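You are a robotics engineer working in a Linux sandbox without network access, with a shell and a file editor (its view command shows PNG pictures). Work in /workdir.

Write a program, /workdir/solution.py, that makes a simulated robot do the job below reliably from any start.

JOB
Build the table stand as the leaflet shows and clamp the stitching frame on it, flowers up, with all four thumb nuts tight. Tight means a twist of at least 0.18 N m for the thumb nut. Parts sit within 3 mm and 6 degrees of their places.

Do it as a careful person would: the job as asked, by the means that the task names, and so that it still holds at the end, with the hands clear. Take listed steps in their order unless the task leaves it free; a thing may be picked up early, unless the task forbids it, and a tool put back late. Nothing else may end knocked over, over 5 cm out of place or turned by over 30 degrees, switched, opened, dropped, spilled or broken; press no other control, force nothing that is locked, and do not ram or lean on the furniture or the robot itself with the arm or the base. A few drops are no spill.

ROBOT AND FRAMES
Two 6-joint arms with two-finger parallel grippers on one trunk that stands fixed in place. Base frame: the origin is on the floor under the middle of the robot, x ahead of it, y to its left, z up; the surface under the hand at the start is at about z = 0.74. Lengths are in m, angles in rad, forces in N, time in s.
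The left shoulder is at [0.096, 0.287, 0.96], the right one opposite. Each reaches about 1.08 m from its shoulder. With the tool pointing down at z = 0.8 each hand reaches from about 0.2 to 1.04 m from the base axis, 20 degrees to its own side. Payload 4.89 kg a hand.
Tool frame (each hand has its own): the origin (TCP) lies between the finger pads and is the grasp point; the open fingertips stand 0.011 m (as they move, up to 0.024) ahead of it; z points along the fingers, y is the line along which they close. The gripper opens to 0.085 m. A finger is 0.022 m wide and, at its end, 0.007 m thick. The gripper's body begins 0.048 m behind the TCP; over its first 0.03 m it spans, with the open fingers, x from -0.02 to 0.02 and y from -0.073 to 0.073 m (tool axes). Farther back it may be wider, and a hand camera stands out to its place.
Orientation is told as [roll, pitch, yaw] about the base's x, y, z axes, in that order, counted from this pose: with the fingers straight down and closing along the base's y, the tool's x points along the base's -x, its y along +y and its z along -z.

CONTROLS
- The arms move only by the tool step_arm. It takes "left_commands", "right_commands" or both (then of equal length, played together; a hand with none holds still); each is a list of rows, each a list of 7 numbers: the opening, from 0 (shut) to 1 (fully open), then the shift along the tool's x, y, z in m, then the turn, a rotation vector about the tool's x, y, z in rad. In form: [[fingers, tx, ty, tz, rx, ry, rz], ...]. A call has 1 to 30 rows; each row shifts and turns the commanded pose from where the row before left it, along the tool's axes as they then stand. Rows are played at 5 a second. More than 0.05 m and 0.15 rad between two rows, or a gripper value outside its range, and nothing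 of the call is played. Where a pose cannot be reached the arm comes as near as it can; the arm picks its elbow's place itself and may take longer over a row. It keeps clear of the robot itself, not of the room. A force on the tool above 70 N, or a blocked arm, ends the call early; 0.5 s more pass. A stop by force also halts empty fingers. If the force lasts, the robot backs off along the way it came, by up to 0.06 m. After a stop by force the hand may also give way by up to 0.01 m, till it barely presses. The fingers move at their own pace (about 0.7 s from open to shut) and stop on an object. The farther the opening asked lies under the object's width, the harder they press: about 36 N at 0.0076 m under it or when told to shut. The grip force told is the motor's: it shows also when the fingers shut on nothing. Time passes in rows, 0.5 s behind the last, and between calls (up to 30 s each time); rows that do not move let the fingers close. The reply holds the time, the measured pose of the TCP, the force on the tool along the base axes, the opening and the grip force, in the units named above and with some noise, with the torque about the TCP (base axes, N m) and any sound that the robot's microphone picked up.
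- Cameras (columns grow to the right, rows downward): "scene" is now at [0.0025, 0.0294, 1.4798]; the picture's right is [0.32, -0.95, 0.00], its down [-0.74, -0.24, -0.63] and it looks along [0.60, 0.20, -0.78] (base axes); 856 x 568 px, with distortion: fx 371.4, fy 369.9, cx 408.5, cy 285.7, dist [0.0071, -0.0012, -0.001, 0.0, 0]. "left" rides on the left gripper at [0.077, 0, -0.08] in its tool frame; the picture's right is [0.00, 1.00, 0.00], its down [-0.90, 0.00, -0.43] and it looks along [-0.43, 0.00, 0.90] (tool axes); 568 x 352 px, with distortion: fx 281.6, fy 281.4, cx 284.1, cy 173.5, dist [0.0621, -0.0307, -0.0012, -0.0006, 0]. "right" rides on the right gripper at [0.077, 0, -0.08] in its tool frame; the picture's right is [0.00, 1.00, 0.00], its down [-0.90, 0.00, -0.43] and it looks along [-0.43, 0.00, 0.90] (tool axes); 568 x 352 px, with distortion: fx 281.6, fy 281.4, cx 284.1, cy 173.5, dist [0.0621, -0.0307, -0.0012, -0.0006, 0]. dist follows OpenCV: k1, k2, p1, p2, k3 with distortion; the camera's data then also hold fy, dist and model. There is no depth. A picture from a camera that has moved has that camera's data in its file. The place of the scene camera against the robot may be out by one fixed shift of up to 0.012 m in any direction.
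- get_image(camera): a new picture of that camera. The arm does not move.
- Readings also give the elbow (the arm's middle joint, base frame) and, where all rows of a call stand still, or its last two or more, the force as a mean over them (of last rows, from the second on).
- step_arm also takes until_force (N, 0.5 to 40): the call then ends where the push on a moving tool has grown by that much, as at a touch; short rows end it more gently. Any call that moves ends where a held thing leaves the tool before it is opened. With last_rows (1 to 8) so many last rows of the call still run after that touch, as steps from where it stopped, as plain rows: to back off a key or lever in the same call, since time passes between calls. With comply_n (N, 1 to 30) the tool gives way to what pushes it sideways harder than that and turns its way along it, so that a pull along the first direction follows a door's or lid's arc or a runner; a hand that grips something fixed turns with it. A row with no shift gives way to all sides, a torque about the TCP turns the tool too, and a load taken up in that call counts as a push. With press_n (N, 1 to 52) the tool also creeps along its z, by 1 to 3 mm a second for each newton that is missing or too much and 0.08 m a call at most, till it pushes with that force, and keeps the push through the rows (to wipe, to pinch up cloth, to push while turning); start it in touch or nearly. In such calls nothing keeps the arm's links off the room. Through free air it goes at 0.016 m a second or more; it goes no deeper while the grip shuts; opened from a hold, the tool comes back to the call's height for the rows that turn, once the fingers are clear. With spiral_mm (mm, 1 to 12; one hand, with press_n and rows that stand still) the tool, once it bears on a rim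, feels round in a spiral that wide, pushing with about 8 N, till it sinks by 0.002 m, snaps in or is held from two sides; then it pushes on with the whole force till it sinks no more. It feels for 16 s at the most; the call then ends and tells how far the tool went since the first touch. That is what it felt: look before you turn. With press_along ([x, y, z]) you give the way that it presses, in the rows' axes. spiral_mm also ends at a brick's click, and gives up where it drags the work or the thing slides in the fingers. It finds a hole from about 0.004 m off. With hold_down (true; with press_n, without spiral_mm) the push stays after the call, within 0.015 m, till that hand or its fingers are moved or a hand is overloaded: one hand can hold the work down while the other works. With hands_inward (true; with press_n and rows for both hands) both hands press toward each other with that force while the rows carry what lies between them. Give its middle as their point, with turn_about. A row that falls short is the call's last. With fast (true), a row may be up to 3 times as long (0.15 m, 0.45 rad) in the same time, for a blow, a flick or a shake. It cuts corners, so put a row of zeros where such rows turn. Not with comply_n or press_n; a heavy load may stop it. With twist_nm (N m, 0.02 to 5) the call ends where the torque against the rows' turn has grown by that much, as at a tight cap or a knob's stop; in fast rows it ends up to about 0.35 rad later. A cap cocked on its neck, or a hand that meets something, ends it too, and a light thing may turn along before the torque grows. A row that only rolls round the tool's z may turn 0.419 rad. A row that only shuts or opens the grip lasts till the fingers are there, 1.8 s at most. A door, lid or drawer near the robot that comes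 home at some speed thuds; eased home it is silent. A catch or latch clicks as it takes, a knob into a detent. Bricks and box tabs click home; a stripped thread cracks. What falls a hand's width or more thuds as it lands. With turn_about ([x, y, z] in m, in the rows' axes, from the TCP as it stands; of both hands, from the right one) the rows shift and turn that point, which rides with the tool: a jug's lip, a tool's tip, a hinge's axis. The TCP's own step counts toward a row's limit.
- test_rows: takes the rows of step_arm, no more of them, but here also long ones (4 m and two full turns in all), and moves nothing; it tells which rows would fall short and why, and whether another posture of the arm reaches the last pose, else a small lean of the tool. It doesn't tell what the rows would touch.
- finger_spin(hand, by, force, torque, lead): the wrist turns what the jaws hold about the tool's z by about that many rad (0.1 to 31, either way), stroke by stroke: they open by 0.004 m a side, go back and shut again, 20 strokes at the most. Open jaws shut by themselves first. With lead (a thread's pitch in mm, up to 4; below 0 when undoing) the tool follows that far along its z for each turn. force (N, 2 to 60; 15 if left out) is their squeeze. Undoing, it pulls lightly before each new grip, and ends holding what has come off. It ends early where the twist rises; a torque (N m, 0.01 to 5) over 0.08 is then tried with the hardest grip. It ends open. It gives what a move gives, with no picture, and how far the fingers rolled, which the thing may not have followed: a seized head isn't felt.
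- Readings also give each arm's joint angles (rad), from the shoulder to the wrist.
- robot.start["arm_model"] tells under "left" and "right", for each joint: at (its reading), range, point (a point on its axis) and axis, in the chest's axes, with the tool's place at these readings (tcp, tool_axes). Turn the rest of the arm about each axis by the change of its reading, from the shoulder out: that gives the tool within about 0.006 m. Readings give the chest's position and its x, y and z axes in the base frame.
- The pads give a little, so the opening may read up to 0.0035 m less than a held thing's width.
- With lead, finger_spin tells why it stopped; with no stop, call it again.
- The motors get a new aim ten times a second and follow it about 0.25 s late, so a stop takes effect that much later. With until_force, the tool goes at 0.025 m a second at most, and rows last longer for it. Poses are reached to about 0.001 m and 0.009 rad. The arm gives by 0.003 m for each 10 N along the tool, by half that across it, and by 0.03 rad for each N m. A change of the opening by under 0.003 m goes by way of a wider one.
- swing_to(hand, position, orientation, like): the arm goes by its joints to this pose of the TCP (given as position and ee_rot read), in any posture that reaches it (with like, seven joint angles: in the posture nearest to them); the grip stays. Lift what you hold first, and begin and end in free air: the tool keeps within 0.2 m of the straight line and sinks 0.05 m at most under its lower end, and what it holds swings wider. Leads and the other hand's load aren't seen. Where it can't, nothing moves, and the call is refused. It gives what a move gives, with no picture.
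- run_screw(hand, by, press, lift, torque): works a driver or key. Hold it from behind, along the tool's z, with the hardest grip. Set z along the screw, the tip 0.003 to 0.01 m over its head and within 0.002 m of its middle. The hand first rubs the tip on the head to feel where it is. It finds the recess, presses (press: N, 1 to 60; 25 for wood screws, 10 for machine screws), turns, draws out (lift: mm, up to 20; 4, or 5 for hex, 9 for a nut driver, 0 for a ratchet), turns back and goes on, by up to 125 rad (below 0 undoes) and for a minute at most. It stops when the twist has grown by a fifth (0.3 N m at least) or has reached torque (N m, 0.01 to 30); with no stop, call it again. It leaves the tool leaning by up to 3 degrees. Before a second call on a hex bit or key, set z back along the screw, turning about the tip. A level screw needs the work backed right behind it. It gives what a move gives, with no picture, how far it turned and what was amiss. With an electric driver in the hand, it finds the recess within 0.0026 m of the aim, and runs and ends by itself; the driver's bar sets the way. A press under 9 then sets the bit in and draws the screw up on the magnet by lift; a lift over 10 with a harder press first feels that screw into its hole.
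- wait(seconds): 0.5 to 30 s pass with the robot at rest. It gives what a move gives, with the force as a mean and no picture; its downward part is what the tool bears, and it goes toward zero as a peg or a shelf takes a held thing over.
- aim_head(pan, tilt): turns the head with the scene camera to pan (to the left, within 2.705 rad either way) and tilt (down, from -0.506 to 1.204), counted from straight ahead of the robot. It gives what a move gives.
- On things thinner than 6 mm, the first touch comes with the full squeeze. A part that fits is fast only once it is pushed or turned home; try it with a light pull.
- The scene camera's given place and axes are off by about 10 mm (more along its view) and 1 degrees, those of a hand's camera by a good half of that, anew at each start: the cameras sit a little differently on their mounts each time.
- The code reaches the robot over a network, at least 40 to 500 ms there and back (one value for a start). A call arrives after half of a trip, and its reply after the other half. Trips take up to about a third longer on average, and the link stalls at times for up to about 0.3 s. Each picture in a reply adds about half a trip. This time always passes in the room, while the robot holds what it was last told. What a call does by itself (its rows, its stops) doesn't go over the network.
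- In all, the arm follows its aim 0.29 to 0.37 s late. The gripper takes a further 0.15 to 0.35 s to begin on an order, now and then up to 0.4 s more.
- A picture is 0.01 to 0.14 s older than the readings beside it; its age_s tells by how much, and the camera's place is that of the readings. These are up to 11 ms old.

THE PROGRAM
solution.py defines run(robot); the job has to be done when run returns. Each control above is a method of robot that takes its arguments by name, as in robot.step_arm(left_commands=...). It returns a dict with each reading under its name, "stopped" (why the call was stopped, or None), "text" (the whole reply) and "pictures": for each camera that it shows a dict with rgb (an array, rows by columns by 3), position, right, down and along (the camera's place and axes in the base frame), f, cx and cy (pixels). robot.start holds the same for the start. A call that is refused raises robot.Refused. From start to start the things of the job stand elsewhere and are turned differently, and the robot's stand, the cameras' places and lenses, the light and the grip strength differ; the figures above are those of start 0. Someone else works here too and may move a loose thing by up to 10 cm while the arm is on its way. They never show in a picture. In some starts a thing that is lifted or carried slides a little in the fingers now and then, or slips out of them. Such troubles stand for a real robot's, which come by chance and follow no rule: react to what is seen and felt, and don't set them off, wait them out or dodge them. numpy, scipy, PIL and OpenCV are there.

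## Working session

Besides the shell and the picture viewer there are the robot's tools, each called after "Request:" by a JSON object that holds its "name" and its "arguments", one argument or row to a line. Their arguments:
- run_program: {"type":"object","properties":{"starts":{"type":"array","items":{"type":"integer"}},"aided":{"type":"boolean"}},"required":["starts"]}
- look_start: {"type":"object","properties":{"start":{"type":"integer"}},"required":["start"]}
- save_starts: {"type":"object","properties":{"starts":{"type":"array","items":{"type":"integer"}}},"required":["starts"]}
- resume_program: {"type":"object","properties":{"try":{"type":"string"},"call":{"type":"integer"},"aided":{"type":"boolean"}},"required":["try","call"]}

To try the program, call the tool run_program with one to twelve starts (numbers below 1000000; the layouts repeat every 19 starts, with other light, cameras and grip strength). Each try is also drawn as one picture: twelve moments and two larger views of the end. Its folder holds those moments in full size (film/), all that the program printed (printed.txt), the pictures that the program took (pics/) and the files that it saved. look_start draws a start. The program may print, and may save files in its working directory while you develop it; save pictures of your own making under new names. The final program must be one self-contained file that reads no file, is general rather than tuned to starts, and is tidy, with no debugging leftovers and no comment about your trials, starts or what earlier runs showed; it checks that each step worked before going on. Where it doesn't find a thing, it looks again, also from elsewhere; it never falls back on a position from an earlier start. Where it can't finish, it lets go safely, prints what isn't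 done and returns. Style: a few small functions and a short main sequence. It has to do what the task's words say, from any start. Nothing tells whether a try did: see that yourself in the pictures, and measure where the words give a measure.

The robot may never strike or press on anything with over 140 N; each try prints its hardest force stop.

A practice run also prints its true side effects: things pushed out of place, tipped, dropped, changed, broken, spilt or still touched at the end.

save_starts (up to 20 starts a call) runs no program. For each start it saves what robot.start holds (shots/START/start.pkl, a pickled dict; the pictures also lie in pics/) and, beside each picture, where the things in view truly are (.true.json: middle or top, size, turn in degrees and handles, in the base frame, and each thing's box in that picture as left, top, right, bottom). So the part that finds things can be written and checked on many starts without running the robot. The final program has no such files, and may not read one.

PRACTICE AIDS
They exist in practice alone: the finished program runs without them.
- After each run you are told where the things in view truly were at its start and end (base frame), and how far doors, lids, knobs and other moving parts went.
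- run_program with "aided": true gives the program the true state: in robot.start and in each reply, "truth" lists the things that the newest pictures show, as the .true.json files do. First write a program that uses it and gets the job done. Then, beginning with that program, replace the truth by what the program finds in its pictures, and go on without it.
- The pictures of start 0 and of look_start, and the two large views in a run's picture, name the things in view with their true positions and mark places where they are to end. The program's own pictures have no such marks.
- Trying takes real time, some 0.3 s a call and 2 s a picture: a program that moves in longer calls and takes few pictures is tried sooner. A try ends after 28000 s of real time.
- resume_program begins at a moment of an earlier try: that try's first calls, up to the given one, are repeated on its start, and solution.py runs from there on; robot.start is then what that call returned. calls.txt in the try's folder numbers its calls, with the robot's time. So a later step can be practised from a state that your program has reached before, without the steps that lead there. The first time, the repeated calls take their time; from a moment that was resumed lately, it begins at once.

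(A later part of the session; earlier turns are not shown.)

View /workdir/runs/033_start1019/film.png

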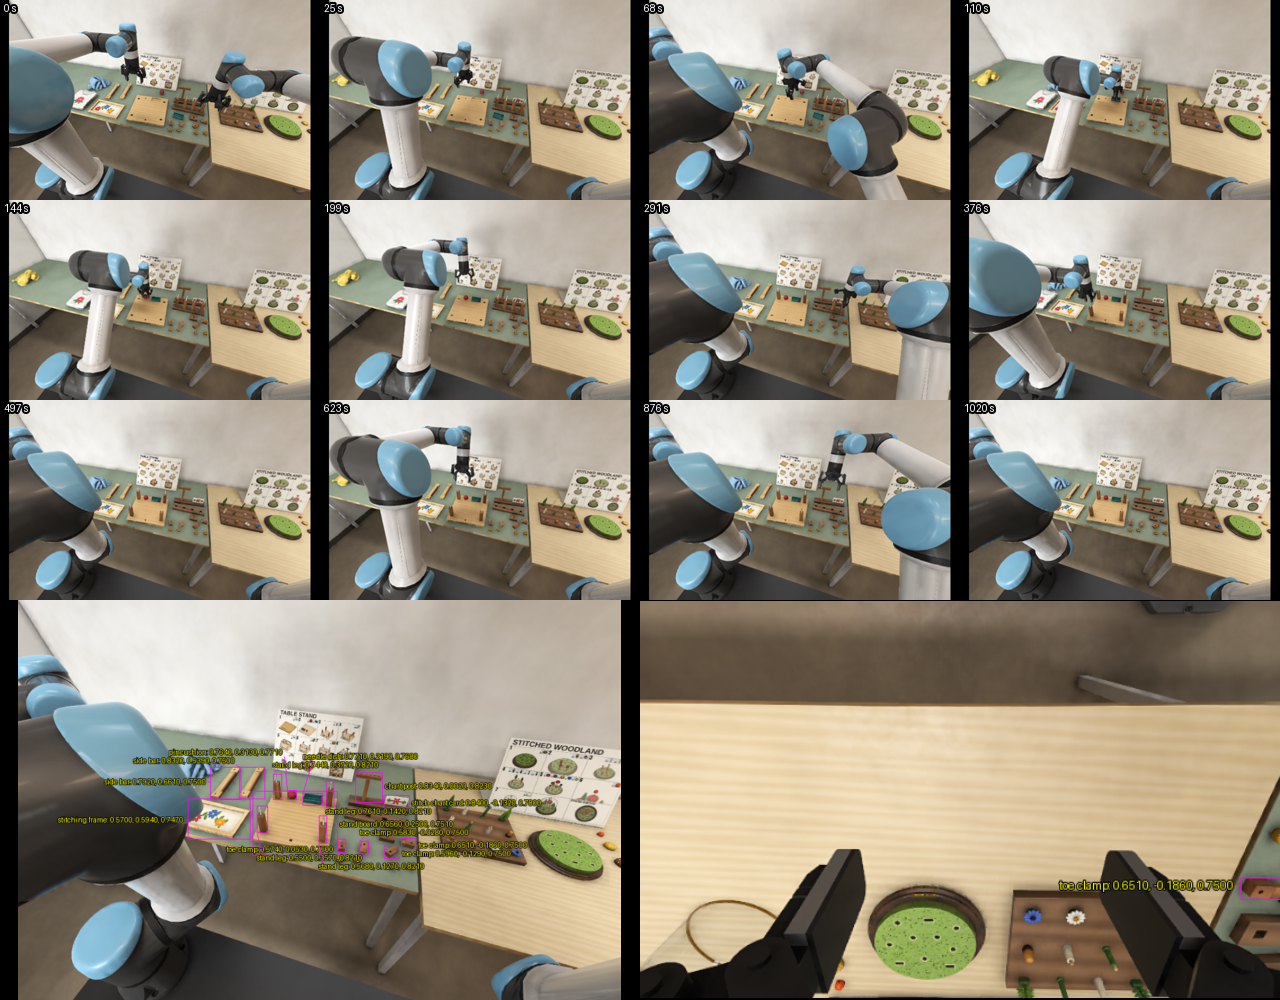

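View /workdir/runs/033_start1025/film.png

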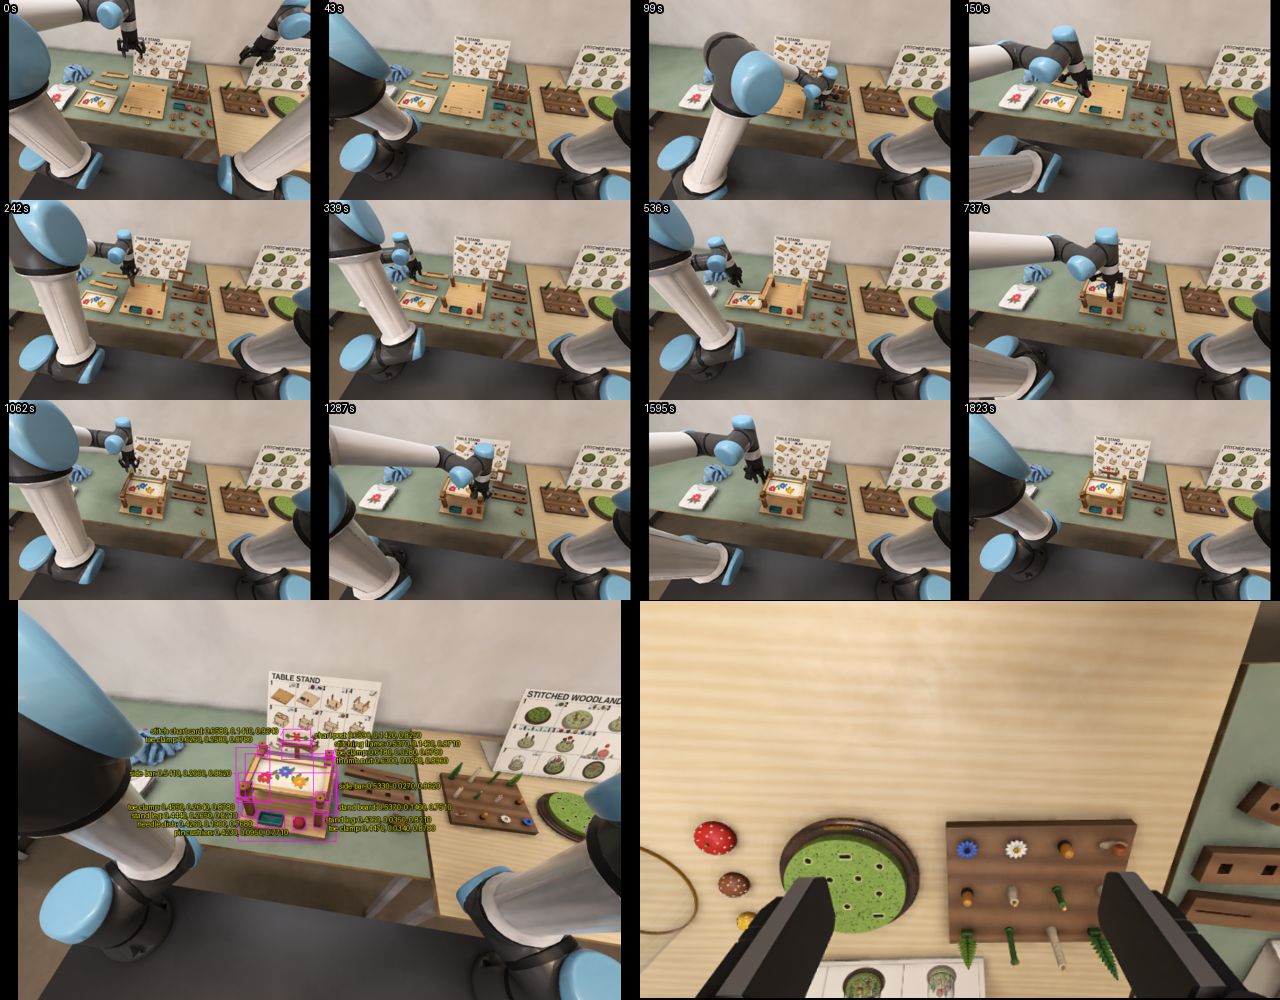

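```bash
cd /workdir && cat src/e_plan.py
```

```text
# ---------------------------------------------------------------- choosing grips

# A grip: its point (mm), the axis it closes along, the width there, how far the fingertips reach past the point,
# how far the hand is set towards the camera's side so that the part's end shows, and what speaks against it.
Grip = collections.namedtuple('Grip', 'point axis width bite offset cost', defaults=[0, 0])
# A part: how deep it goes in (mm), how many turns of it are alike, what it goes on, its grips,
# and the ways it can lie (roll and pitch in degrees), the most upright first.
Part = collections.namedtuple('Part', 'depth turns base grips rests')
PARTS = {
    'dish': Part(6, 2, 'board', [Grip((0, 0, 18), 1, 41.9, 7)] + [Grip((38.3 * s, 0, 19), 0, 3, 7, cost=0.6) for s in BOTH] +
                 [Grip((0, 19.5 * s, 19), 1, 3, 7, cost=0.6) for s in BOTH], [(0, 0), (90, 0), (0, 90), (180, 0)]),
    'pincushion': Part(13, 24, 'board', [Grip((0, 0, 24), 0, 40, 5.5)], [(0, 0), (45.4, 0), (90, 0), (122, 0), (180, 0)]),
    'leg': Part(15, 4, 'board', [Grip((0, 0, z), k, 24, 14, 0, z < 90) for z in (93, 55) for k in (0, 1)] +
                [Grip((0, 0, 125), k, 6, 7, cost=1.5) for k in (0, 1)], [(0, 0), (90, 0)]),
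    'side bar': Part(43, 1, 'leg', [Grip((0, y, 8), 0, 39, 5, 15, abs(y) / 50) for y in (0, -45, 45)] +
                     [Grip((15, 0, 9.7), 2, 19.4, 5), Grip((-14, 0, 6), 2, 12, 6)],
                     [(0, 0), (0, 45), (0, -45), (0, 90), (0, -90), (90, 0), (-90, 0), (180, -6.2)]),
    'frame': Part(8, 1, 'side bar', [Grip((0, 67 * y, 9), 1, 16, 4, 40) for y in BOTH], [(0, 0)]),
    'toe clamp': Part(27, 1, 'leg', [Grip((0, 9, 11), 0, 24, 6), Grip((0, 0, 14), 1, 46, 5, cost=0.6),
                                     Grip((0, -10, 16), 0, 24, 3.5, cost=0.9)],
                      [(0, 0), (0, 30), (0, -30), (0, 90), (0, -90), (-90, 0), (180, 0)]),
    'thumb nut': Part(7, 24, 'leg', [Grip((0, 0, 11), 0, 25.5, 6)], [(0, 0), (45.5, 0), (90, 0), (180, 0)]),
    'chart post': Part(15, 2, 'board', [Grip((0, 0, 149), 1, 14, 7)] + [Grip((0, 0, 105), k, 16, 7, cost=0.6) for k in (0, 1)],
                       [(90, 0), (0, 72)]),
    'card': Part(12, 2, 'chart post', [Grip((0, 0, 54), 1, 1.5, 10)], [(90, 0)]),
}
TALL, WIDE = ('leg', 'chart post', 'card'), ('side bar', 'frame')
TILTS = np.radians([0, 6, -6, 12, -12, 18, -18, 25, -25, 35, -35, 45, -45, 55, -55, 64, -64])
Move = collections.namedtuple('Move', 'cost arm hold width opening goal')


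def resting(kind, rest, z, lean=(0, 0, 0)):
    """The pose of a part that lies so on a surface at this height, its middle over the origin."""
    T = pose(turn=lean) @ pose(turn=Rotation.from_euler('xy', rest, degrees=True).as_rotvec())
    corners = carry(T, SHAPES[kind].corners)
    return shifted(T, (*-(T[:3, :3] @ SHAPES[kind].middle)[:2], z - corners[:, 2].min()))


def shows_tip(shape, hold):
    """Whether the hand's camera sees the lower end of a part that is held so."""
    camera, tip = hold @ MOUNT, shape.solids[0][1][0] + 0.003 * UP
    return ((shape.entries(camera[:3, 3], tip).min(1) > 1) & (unit(tip - camera[:3, 3]) @ camera[:3, 2] > 0.86)).any()


def finger_axes(kind, grip, down):
    """The ways, in the part's frame, in which a tool that points about down can take this grip."""
    axes = [np.eye(3)[grip.axis]]
    if kind in ROUND:
        axes = [level(np.arctan2(down[0], -down[1]) + a) for a in np.arange(12 if abs(down[2]) > 0.95 else 1) * np.pi / 12]
    for y in (sign * axis for axis in axes for sign in BOTH if abs(axis @ down) < 0.75):
        z = unit(down - y * (down @ y))
        nearest = np.eye(3)[np.argmax(abs(z))] * np.sign(z[np.argmax(abs(z))])
        z = nearest if nearest @ z > 0.97 else z
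        yield np.c_[np.cross(y, z), y, z]


@functools.lru_cache(100)
def holds(kind, down, tilt, cramped):
    """Tool poses, in the part's frame, that grip it; each with its width and its cost. Cramped ones are shallow and off centre.
    Where the table is in the way, tilted fingers grip with their lower corners; a leg between racks is nipped by its top."""
    found, sine = [], np.sin(tilt)
    for grip in PARTS[kind].grips:
        most = (np.max((1000 * SHAPES[kind].corners - grip.point) @ down) - 2.5 - 11 * abs(sine)) / np.cos(tilt)
        bites = set(np.minimum((grip.bite, grip.bite - 7 * abs(sine)), max(most, 1.5)) - 3 * cramped)
        bites |= {1.9 - grip.width / 2} if cramped and kind == 'leg' and grip.width > 20 and not tilt else set()
        for axes, bite, aside in itertools.product(finger_axes(kind, grip, np.array(down)), bites, (-6, 6) if cramped else (0,)):
            T = pose((grip.point + axes[:, 0] * (np.multiply((1, 1, 0), grip.offset) + aside)) / 1000)
            T[:3, :3], raised = axes, max(0, bite - most) * np.cos(tilt) / (sine + 1e-9)
            hold = T @ pose(turn=(0, tilt, 0)) @ mm(raised, 0, bite - 1000 * fingertip(grip.width / 1000))
            cost = grip.cost + (bite < -5) + (0.5 + 0.4 * (kind in TALL)) * (kind in TIPS and not shows_tip(SHAPES[kind], hold))
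            found += [(hold, grip.width / 1000, cost)] * int(abs(raised) < 9.5)
    return found


def backed(T, by):
    return T @ pose(-UP * by)


def alike(kind, goal):
    """The poses in which the part looks the same as at the goal."""
    return np.array([goal @ mm(yaw=360 * k / PARTS[kind].turns) for k in range(PARTS[kind].turns)])


def sits(part, T):
    """Whether the part is at this pose; a nut may be anywhere along its thread, and a card leans.
    A part that lies in a shallow bed must not be up on the rim with any corner."""
    seated, turn = Thing(part.kind, T), turn_of(inv(T) @ part.T)
    shift = (part.middle - seated.middle) * {'thumb nut': (1, 1, 0.4), 'card': 0.6}.get(part.kind, 1)
    cocked = part.kind in ('dish', 'frame') and (part.skin - seated.skin)[:, 2].max() > 0.0025
    return norm(shift) < 0.003 and norm(turn[:2] if part.kind in (*ROUND, 'leg') else turn) < 0.1 and not cocked


class Planner:
    """Finds grips and moves among things that stay where they are."""

    def __init__(self, arms, things):
        self.arms, self.things, self.strains = arms, things, {}

    def strain(self, arm, T, kind, at, width, opening):
        """What speaks against gripping or letting go of a part at a pose with the tool at T; inf if it can't be done."""
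        key = arm.side, opening, *np.round(T, 3).ravel()
        if key not in self.strains:
            part, self.strains[key] = Thing(kind, at), np.inf
            poses = np.array([T, T] + [backed(T, by) for by in (0.03, 0.06, 0.1)] +
                             [shifted(T, UP * by) for by in (0.03, 0.06, 0.1, 0.14)])
            spare = min(arm.spare(poses[:6]).min(), arm.spare(shifted(T, UP * (0.925 - part.low[2]))) + 0.02)
            if spare > 0.008 and Thing('hand', T, gripper(round(opening * 1000))).gap_to(part, 0.001) > 0.0005:
                near = [thing for thing in self.things if thing.is_near(part, 0.3)]
                gap = arm.room(poses, [width] + [opening] * 4 + [width] * 4, near, 0.01, 0.0015)
                if gap > 0.0015:
                    self.strains[key] = 0.6 * (1 - gap / 0.01) ** 2 + 10 * max(0, 0.05 - spare) + 0.8 * lean_of(T)
                    self.strains[key] += 0.25 * sum(is_close(T, other) for other in arm.troubles)
        return self.strains[key]

    def move(self, kind, start, goals, cramped=False):
        """The easiest way to take a part from this pose to one of the goals, or None."""
        easiest, bound = None, np.inf
        steepest = 0.03 if kind == 'thumb nut' and goals[0, 2, 3] > TABLE + 0.1 else 1.15
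        for tilt, arm in itertools.product(TILTS, self.arms):
            ways = holds(kind, tuple(-start[2, :3]), tilt, cramped)
            for hold, width, cost in sorted(ways, key=lambda way: (start @ way[0])[:3, 0] @ (arm.foot - start[:3, 3]) > 0):
                ends, cost = goals @ hold, cost + 0.1 * (arm.sign < 0)
                least = np.where(-ends[:, 2, 2] > np.cos(steepest), 0.8 * lean_of(ends), np.inf)
                if cost + 0.8 * lean_of(start @ hold) + least.min() >= bound:
                    continue
                narrow = self.strain(arm, start @ hold, kind, start, width, width + 0.009)
                if cost + narrow + least.min() >= bound:
                    continue
                pick, opening = min((narrow + 0.15, width + 0.009),
                                    (self.strain(arm, start @ hold, kind, start, width, width + 0.018), width + 0.018))
                spare, roll = arm.posture(ends)[:2]
                for k in np.argsort(abs(roll)):
                    if spare[k] > 0.008 and cost + pick + least[k] < bound:
                        total = cost + pick + self.strain(arm, ends[k], kind, goals[k], width, width + 0.008)
                        if total < bound:
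                            easiest, bound = Move(total, arm, hold, width, opening, goals[k]), total - 0.04
        return easiest

    def relays(self, part, spots, height, cramped):
        """Moves that lay the part at one of these spots of the table, no less upright than it is, and never on a thin peg."""
        spots = [spot for spot in spots
                 if all(thing.gap_from(np.array([[*spot, height]]), 0.05) > 0.045 for thing in self.things)]
        for rest, spot in itertools.product(PARTS[part.kind].rests[part.kind == 'pincushion':], spots[:14]):
            lying = resting(part.kind, rest, height)
            for yaws in np.radians([[0, 30], [60, 90], [120, 150]]) if lying[2, 2] > part.T[2, 2] - 0.3 else ():
                stops = [Thing(part.kind, pose((*spot, 0), UP * yaw) @ lying) for yaw in (*yaws, *yaws + np.pi)]
                stops = [alike(part.kind, stop.T) for stop in stops if all(stop.gap_to(thing) > 0.01 for thing in self.things)]
                if stops and (move := self.move(part.kind, part.T, np.concatenate(stops), cramped)):
                    yield move

    def relay(self, part, goals, spots, height, cramped):
        """The best move to the table from which the part can go on to one of the goals; failing that,
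        one that leaves it more nearly upright, or where it can be set upright; or None."""
        options = [(-np.inf, None)]
        spots = sorted(spots, key=lambda spot: norm(spot - part.middle[:2]) + norm(spot - goals[0, :2, 3]))
        for move in itertools.islice(self.relays(part, spots, height, cramped), 12):
            if onward := self.move(part.kind, move.goal, goals):
                options.append((-move.cost - 1.5 * onward.cost, move))
                if onward.cost < 0.6:
                    break
                continue
            upright = shifted(resting(part.kind, (0, 0), height), Thing(part.kind, move.goal).middle * (1, 1, 0))
            onward = self.move(part.kind, move.goal, np.array([upright @ mm(yaw=yaw) for yaw in range(0, 360, 30)]))
            if onward or move.goal[2, 2] > min(part.T[2, 2] + 0.3, 0.65):
                options.append((3 * move.goal[2, 2] - 15 - move.cost - (onward.cost if onward else 10), move))
        return best(options)[1]

    def push(self, part, spots):
        """An arm, its tool's pose and its way, to push the part with shut fingers to where it has more room; or None."""
        def room(way):
            moved = Thing(part.kind, shifted(part.T, way))
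            return sum(min(gap := moved.gap_to(thing), 10 * gap) for thing in self.things)

        ways = [0.04 * unit(np.append(spot - part.middle[:2], 0)) for spot in spots if norm(spot - part.middle[:2]) > 0.06]
        for way in sorted(ways, key=room, reverse=True)[:len(ways) // 2]:
            points = sorted(part.skin[::len(part.skin) // 40], key=lambda point: norm(np.cross(point - part.middle, way)))
            for tilt, point, turn, arm in itertools.product((0, 0.45, -0.45), points, range(4), self.arms):
                heading = np.arctan2(way[1], way[0]) + turn * np.pi / 2
                T = backed(pose(point - 0.4 * way - 0.004 * UP, UP * heading) @ pose(turn=(0, tilt, 0)) @ DOWN, fingertip(0))
                if all(self.strain(arm, shifted(T, k * way), part.kind, shifted(part.T, k * way), 0, 0) < np.inf
                       for k in (0, 0.5, 1)):
                    return arm, T, way


# Where the parts go, in the leaflet's order, from the middle of the board's underside; y points away from the dish.
STEPS = [
    ('dish', [mm(-40, -112, 16)]),
    ('pincushion', [mm(55, -112, 9)]),
    ('leg', [mm(x, y, 7) for x, y in POSTS]),
    ('side bar', [mm(119.5 * x, 0, 112, 90 - 90 * x) for x in BOTH]),
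    ('frame', [mm(0, 0, 124)]),
    ('toe clamp', [mm(x, np.sign(y) * 86, 128, 90 - 90 * np.sign(y)) for x, y in POSTS]),
    ('thumb nut', [mm(x, y, 148) for x, y in POSTS]),
    ('chart post', [mm(0, 122, 7)]),
    ('card', [mm(0, 122, 152)]),
]
```

```bash
cd /workdir && cat src/f_bench.py
```

```text
# ---------------------------------------------------------------- knowing where things are

LOOSE = {'frame': 1, 'side bar': 2, 'dish': 1, 'pincushion': 1, 'holder': 1, 'toe clamp': 4, 'thumb nut': 4}
AREA = (0.25, -0.5), (1.1, 0.85)
LEANS = [(a, b, 0) for a, b in itertools.product((0, -0.2, 0.2, -0.55, 0.55), repeat=2) if abs(a) + abs(b) < 0.6]
TOPPLES = [(a, b, 0) for a, b in itertools.product(np.arange(-5, 6) * 0.15, repeat=2) if np.hypot(a, b) < 0.8]


class Bench:
    """The two arms and what is known of the things on the table."""

    def __init__(self, robot):
        self.arms = [Arm(robot, side) for side in ('left', 'right')]
        self.board = Thing('board', np.eye(4))
        self.all = [self.board, Thing('leaflet', np.eye(4))]
        for name, contents in RACKS.items():
            rack = Thing(name, np.eye(4))
            self.all += [rack] + [Thing(kind, seat, on=rack) for kind, seat in contents]
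        self.all += [Thing(kind, np.eye(4)) for kind, count in LOOSE.items() for _ in range(count)]
        self.lost, self.spots = [thing for thing in self.all if not thing.on], []
        self.arm, self.held, self.begun = self.arms[0], None, {}

    def known(self, *without):
        """The things whose places are known, but for these and what rides on them."""
        gone = [*self.lost, *without]
        return [thing for thing in self.all if thing not in gone and thing.on not in gone and thing is not self.held]

    def mounted(self, kind, place):
        """The part of this kind that sits at this place of the stand, or None."""
        there = (self.board.T @ place)[:3, 3]
        return next((t for t in self.known() if t.on is self.board and t.kind == kind and norm(t.T[:3, 3] - there) < 0.02), None)

    def whole(self, base):
        """A thing and what rides on it, as one."""
        riders = [(thing.shape, inv(base.T) @ thing.T) for thing in self.all if thing.on is base]
        return Thing(base.kind, base.T, joined([(base.shape, np.eye(4))] + riders) if riders else base.shape)

    def shift(self, base, T):
        change = T @ inv(base.T)
        for thing in self.all:
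            if base in (thing, thing.on):
                thing.move_to(change @ thing.T)

    def lose(self, thing):
        thing.on = None
        self.lost += [thing] * (thing not in self.lost)

    def found(self, thing, T):
        self.shift(thing, T)
        self.lost.remove(thing)

    def go(self, target, arm=None):
        (arm or self.arm).travel(target, [thing for thing in self.all if thing is not self.held])

    def use(self, arm):
        """Take the other arm out of the way."""
        for other in self.arms:
            if other is not arm and not other.parked:
                self.go(other.park, other)
            other.parked = other is not arm
        self.arm = arm
        return arm

    def survey(self, arm):
        """Pictures of this arm's half of the table from high up."""
        views, rows = [], [(0.45, 0), (0.58, 0.06), (0.68, 0.15)]
        self.use(arm).opening = 0 if arm.load else 0.085
        for y, order in zip((0.15 + 0.43 * arm.sign, 0.13 + 0.15 * arm.sign), (1, -1)):
            for x, ahead in rows[::order]:
                self.go(arm.looking((x, y, 1.15), (x + ahead, y, TABLE)))
                views.append(arm.look(arm.load))
        return views

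    def circle(self, arm, point):
        """Pictures of a place from four sides."""
        views, toward = [], unit((arm.foot - point) * (1, 1, 0))
        self.use(arm).opening = 0 if arm.load else 0.085
        for turn, back in ((-1.9, 0.12), (-0.6, 0.2), (0.6, 0.06), (1.9, 0.12)):
            heading = np.arctan2(-toward[1], -toward[0]) + turn
            for k, height in itertools.product(np.arange(0, 0.4, 0.02), (1.06, 1.12, 1.18)):
                eye = point * (1, 1, 0) + k * toward - back * level(heading) + UP * height
                T = arm.looking(eye, point + 0.3 * k * toward - 0.02 * level(heading), heading)
                if arm.spare(T) > 0.02 and arm.is_free(T[None], self.known()):
                    self.go(T)
                    views.append(arm.look(arm.load))
                    break
        return views

    def find_board(self, camera, views):
        """The bare board, as a camera shows it that is still to be corrected."""
        found = []
        for T in itertools.islice(Mosaic(views, *AREA).guesses(self.board.shape, pose(UP * TABLE), (), np.pi / 2, 3), 4):
            board = fit(Thing('board', T), views, reaches=(12, 8, 6, 4, 3), camera=camera)
            found.append((likeness(board, views), board.T))
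            camera.fix = np.eye(4)
        log('  board', [(round(s, 2), pp(T)) for s, T in found])
        return best(found + [(0, None)])

    def calibrate(self, arm):
        """Survey the table, and correct the hand camera by the board's edges, seen from all sides."""
        views, first = self.survey(arm), self.board in self.lost
        for view in views:
            arm.camera.learn_tint(view)
        score, T = self.find_board(arm.camera, views) if first else (1, self.board.T)
        if score < 0.45:
            raise Setback('the board is not found')
        near, spread = self.circle(arm, T[:3, 3] + 0.011 * UP), (0.02, 0.02, 0.003 * first, 0, 0, 0.1)
        board = fit(Thing('board', T), near, spread, reaches=(16, 12, 8, 6, 4), camera=arm.camera)
        board = max((Thing('board', board.T @ mm(yaw=90 * k)) for k in range(4)), key=lambda thing: likeness(thing, near))
        fit(board, views + near, spread, reaches=(4, 3, 2, 2, 2), camera=arm.camera)
        log('  calibrated', arm.side, pp(board.T), round(likeness(board, near), 2), pp(arm.camera.fix))
        if likeness(board, near) < 0.7:
            arm.camera.fix = np.eye(4)
            self.lose(self.board)
            raise Setback('the board is not where it was seen')
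        if first:
            self.found(self.board, board.T)
        for view in views + near:
            del view.labels
        return views + near

    def rests(self, kind, dropped=False, leans=((0, 0, 0),)):
        """The ways in which a thing may lie on the table or in the holder; once dropped, also on the board or up on the stand."""
        dropped &= kind in PARTS
        ways = PARTS[kind].rests if dropped or kind == 'pincushion' else [(0, 0)]
        heights = [0, 0.022, 0.127][:1 + dropped * (1 + any(thing.kind == 'side bar' and thing.on for thing in self.all))]
        places = [*itertools.product(ways, heights, leans)] + [((0, 0), 0.007, (0, 0, 0))] * (kind == 'pincushion')
        rests = [resting(kind, way, self.board.T[2, 3] + height, lean) for way, height, lean in places]
        return [rest for rest in rests if not dropped or Thing(kind, rest).high[2] < TABLE + 0.24]

    def sight(self, thing, views, spread=FLAT):
        """How well and where the pictures show a thing near its believed pose; a card's lean in its slot is left out."""
        seen = self.whole(thing) if thing is self.board else thing
        others = self.known(thing) if thing is self.board else [other for other in self.known() if other is not thing]
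        fits = []
        for lean in (0, -0.035, 0.035, -0.07, 0.07) if thing.kind == 'card' else (0,):
            score, T = best_fit(seen, [thing.T @ pose(turn=(lean, 0, 0))], views, spread, others)
            fits.append((score, T @ pose(turn=(-lean, 0, 0))))
        return best(fits)

    def recall(self, part, views, around):
        """Look for a lost part in and over the free seats that parts of its kind come from or go to.
        Around a given place, a tall part may also lean far out of its seat."""
        others, fits = self.known(), [(0.5, None, None, None)]
        seats = [(base, seat) for base in others for kind, seat in RACKS.get(base.kind, ()) if kind == part.kind]
        for base, seat in seats + [(self.board, seat) for seat in self.begun.get(part.kind, ())]:
            there = Thing(part.kind, base.T @ seat)
            if base in others and not any(other.kind == part.kind and other.overlaps(there) for other in others):
                starts = [shifted(there.T, UP * z) @ pose(turn=(lean, 0, 0))
                          for z in np.arange(0, PARTS[part.kind].depth + 4, 5) / 1000 for lean in (0, -0.06, 0.06)]
                if around is not None and part.kind in TALL and norm((there.middle - around)[:2]) < 0.2:
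                    starts += [shifted(there.T, UP * 0.015 * norm(lean)) @ pose(turn=lean) for lean in TOPPLES]
                score, T = best_fit(there, starts, best_views(there, views, others, 3), FREE, others)
                log('  recall', part.kind, base.kind, round(score, 2), pp(inv(there.T) @ T))
                fits.append((score - 30 * max(0, norm((T - there.T)[:2, 3]) - 0.002 - 0.015 * lean_of(T)), T, base, there.T))
        _, T, base, seated = best(fits)
        if base:
            self.found(part, T)
            if sits(part, seated):
                part.on = base
                part.move_to(seated)

    def seek(self, views, dropped=False, least=LIKELY, around=None):
        """Look for the lost things in these pictures; around a given place, also for parts that lean on something."""
        mosaic = Mosaic(views, *AREA)
        nears = [Mosaic(views, around[:2] - 0.26, around[:2] + 0.26, known) for known in (self.known(), ()) if around is not None]
        for kind in dict.fromkeys(thing.kind for thing in self.all if thing in self.lost):
            for thing in [thing for thing in self.lost if thing.kind == kind and dropped]:
                self.recall(thing, views, around)
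            if lost := [thing for thing in self.lost if thing.kind == kind]:
                model, others = self.whole(lost[0]), self.known()
                outline, enough = (LEAFLET_FOOT, 0.4) if kind == 'leaflet' else (SHAPES[kind], least)
                found = mosaic.search(model, outline, self.rests(kind, dropped), others, len(lost), enough)
                for near in nears:
                    if kind in PARTS and len(distinct(found, SURE)) < len(lost):
                        found += near.search(model, outline, self.rests(kind, True, LEANS), others, len(lost), SURE, True)
                for thing, (_, seen) in zip(lost, distinct(found, enough)):
                    self.found(thing, seen.T)
        return mosaic

    def get_to_know(self):
        """Correct both cameras, then find every thing and the places of the table where a part may be set down."""
        views = []
        for arm in self.arms:
            views += keep_trying(lambda: self.calibrate(arm), lambda: arm.settle(), 3)
        mosaic = self.seek(views)
        self.seek(views, True, 0.5)
        self.spots = mosaic.bare_spots() + [thing.middle[:2] for thing in self.known() if thing.kind in PARTS and not thing.on]
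        for arm in self.arms:
            arm.surroundings = [Thing('surroundings', pose((0.7, mosaic.right_edge(), TABLE)), SURROUNDINGS)]
        if self.lost:
            self.look_again()

    def shows(self, thing, views):
        """The pictures that should show the thing best; none if even these would show little of it."""
        others = [other for other in self.known() if other is not thing]
        near = best_views(thing, views, others, 3)
        edges = near and len(thing.shape.edges_from(thing.own(near[0].T[:3, 3])))
        return near if near and len(near[0].shown(thing, others)) > 0.25 * edges + 12 else []

    def review(self, views):
        """Give up the known things that these pictures should show but don't; take up lost ones that they clearly show."""
        for thing in sorted(self.known(), key=lambda thing: bool(thing.on)):
            if thing.on is not self.board and thing in self.known() and (near := self.shows(thing, views)):
                score, T = self.sight(thing, near)
                log('  review', thing.kind, round(score, 2), pp(inv(thing.T) @ T))
                if score > (0.2 if thing.kind == 'leaflet' else 0.3 if thing.on or thing is self.board else 0.42):
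                    self.shift(thing, T)
                else:
                    self.lose(thing)
        self.seek(views, True, SURE)

    def look_again(self):
        """Look round the hand's place, and over the whole table if something is still missing."""
        first, place = self.arm, self.arm.tool[:3, 3] * (1, 1, 0) + UP * TABLE
        views = self.circle(first, place)
        self.review(views)
        if self.lost:
            views += [view for arm in sorted(self.arms, key=lambda arm: arm is first) for view in self.survey(arm)]
            self.review(views)
            self.seek(views, True, 0.5, place)
        self.use(first)
        if self.board in self.lost:
            raise Setback('the stand is not found')


def keep_trying(action, remedy, times):
    """Do the action; after each setback apply the remedy and do it anew."""
    for attempt in range(times):
        try:
            if attempt:
                remedy()
            return action()
        except Setback as setback:
            log('SETBACK', str(setback)[:150])
            print('setback:', setback)
            if attempt == times - 1:
                raise
```

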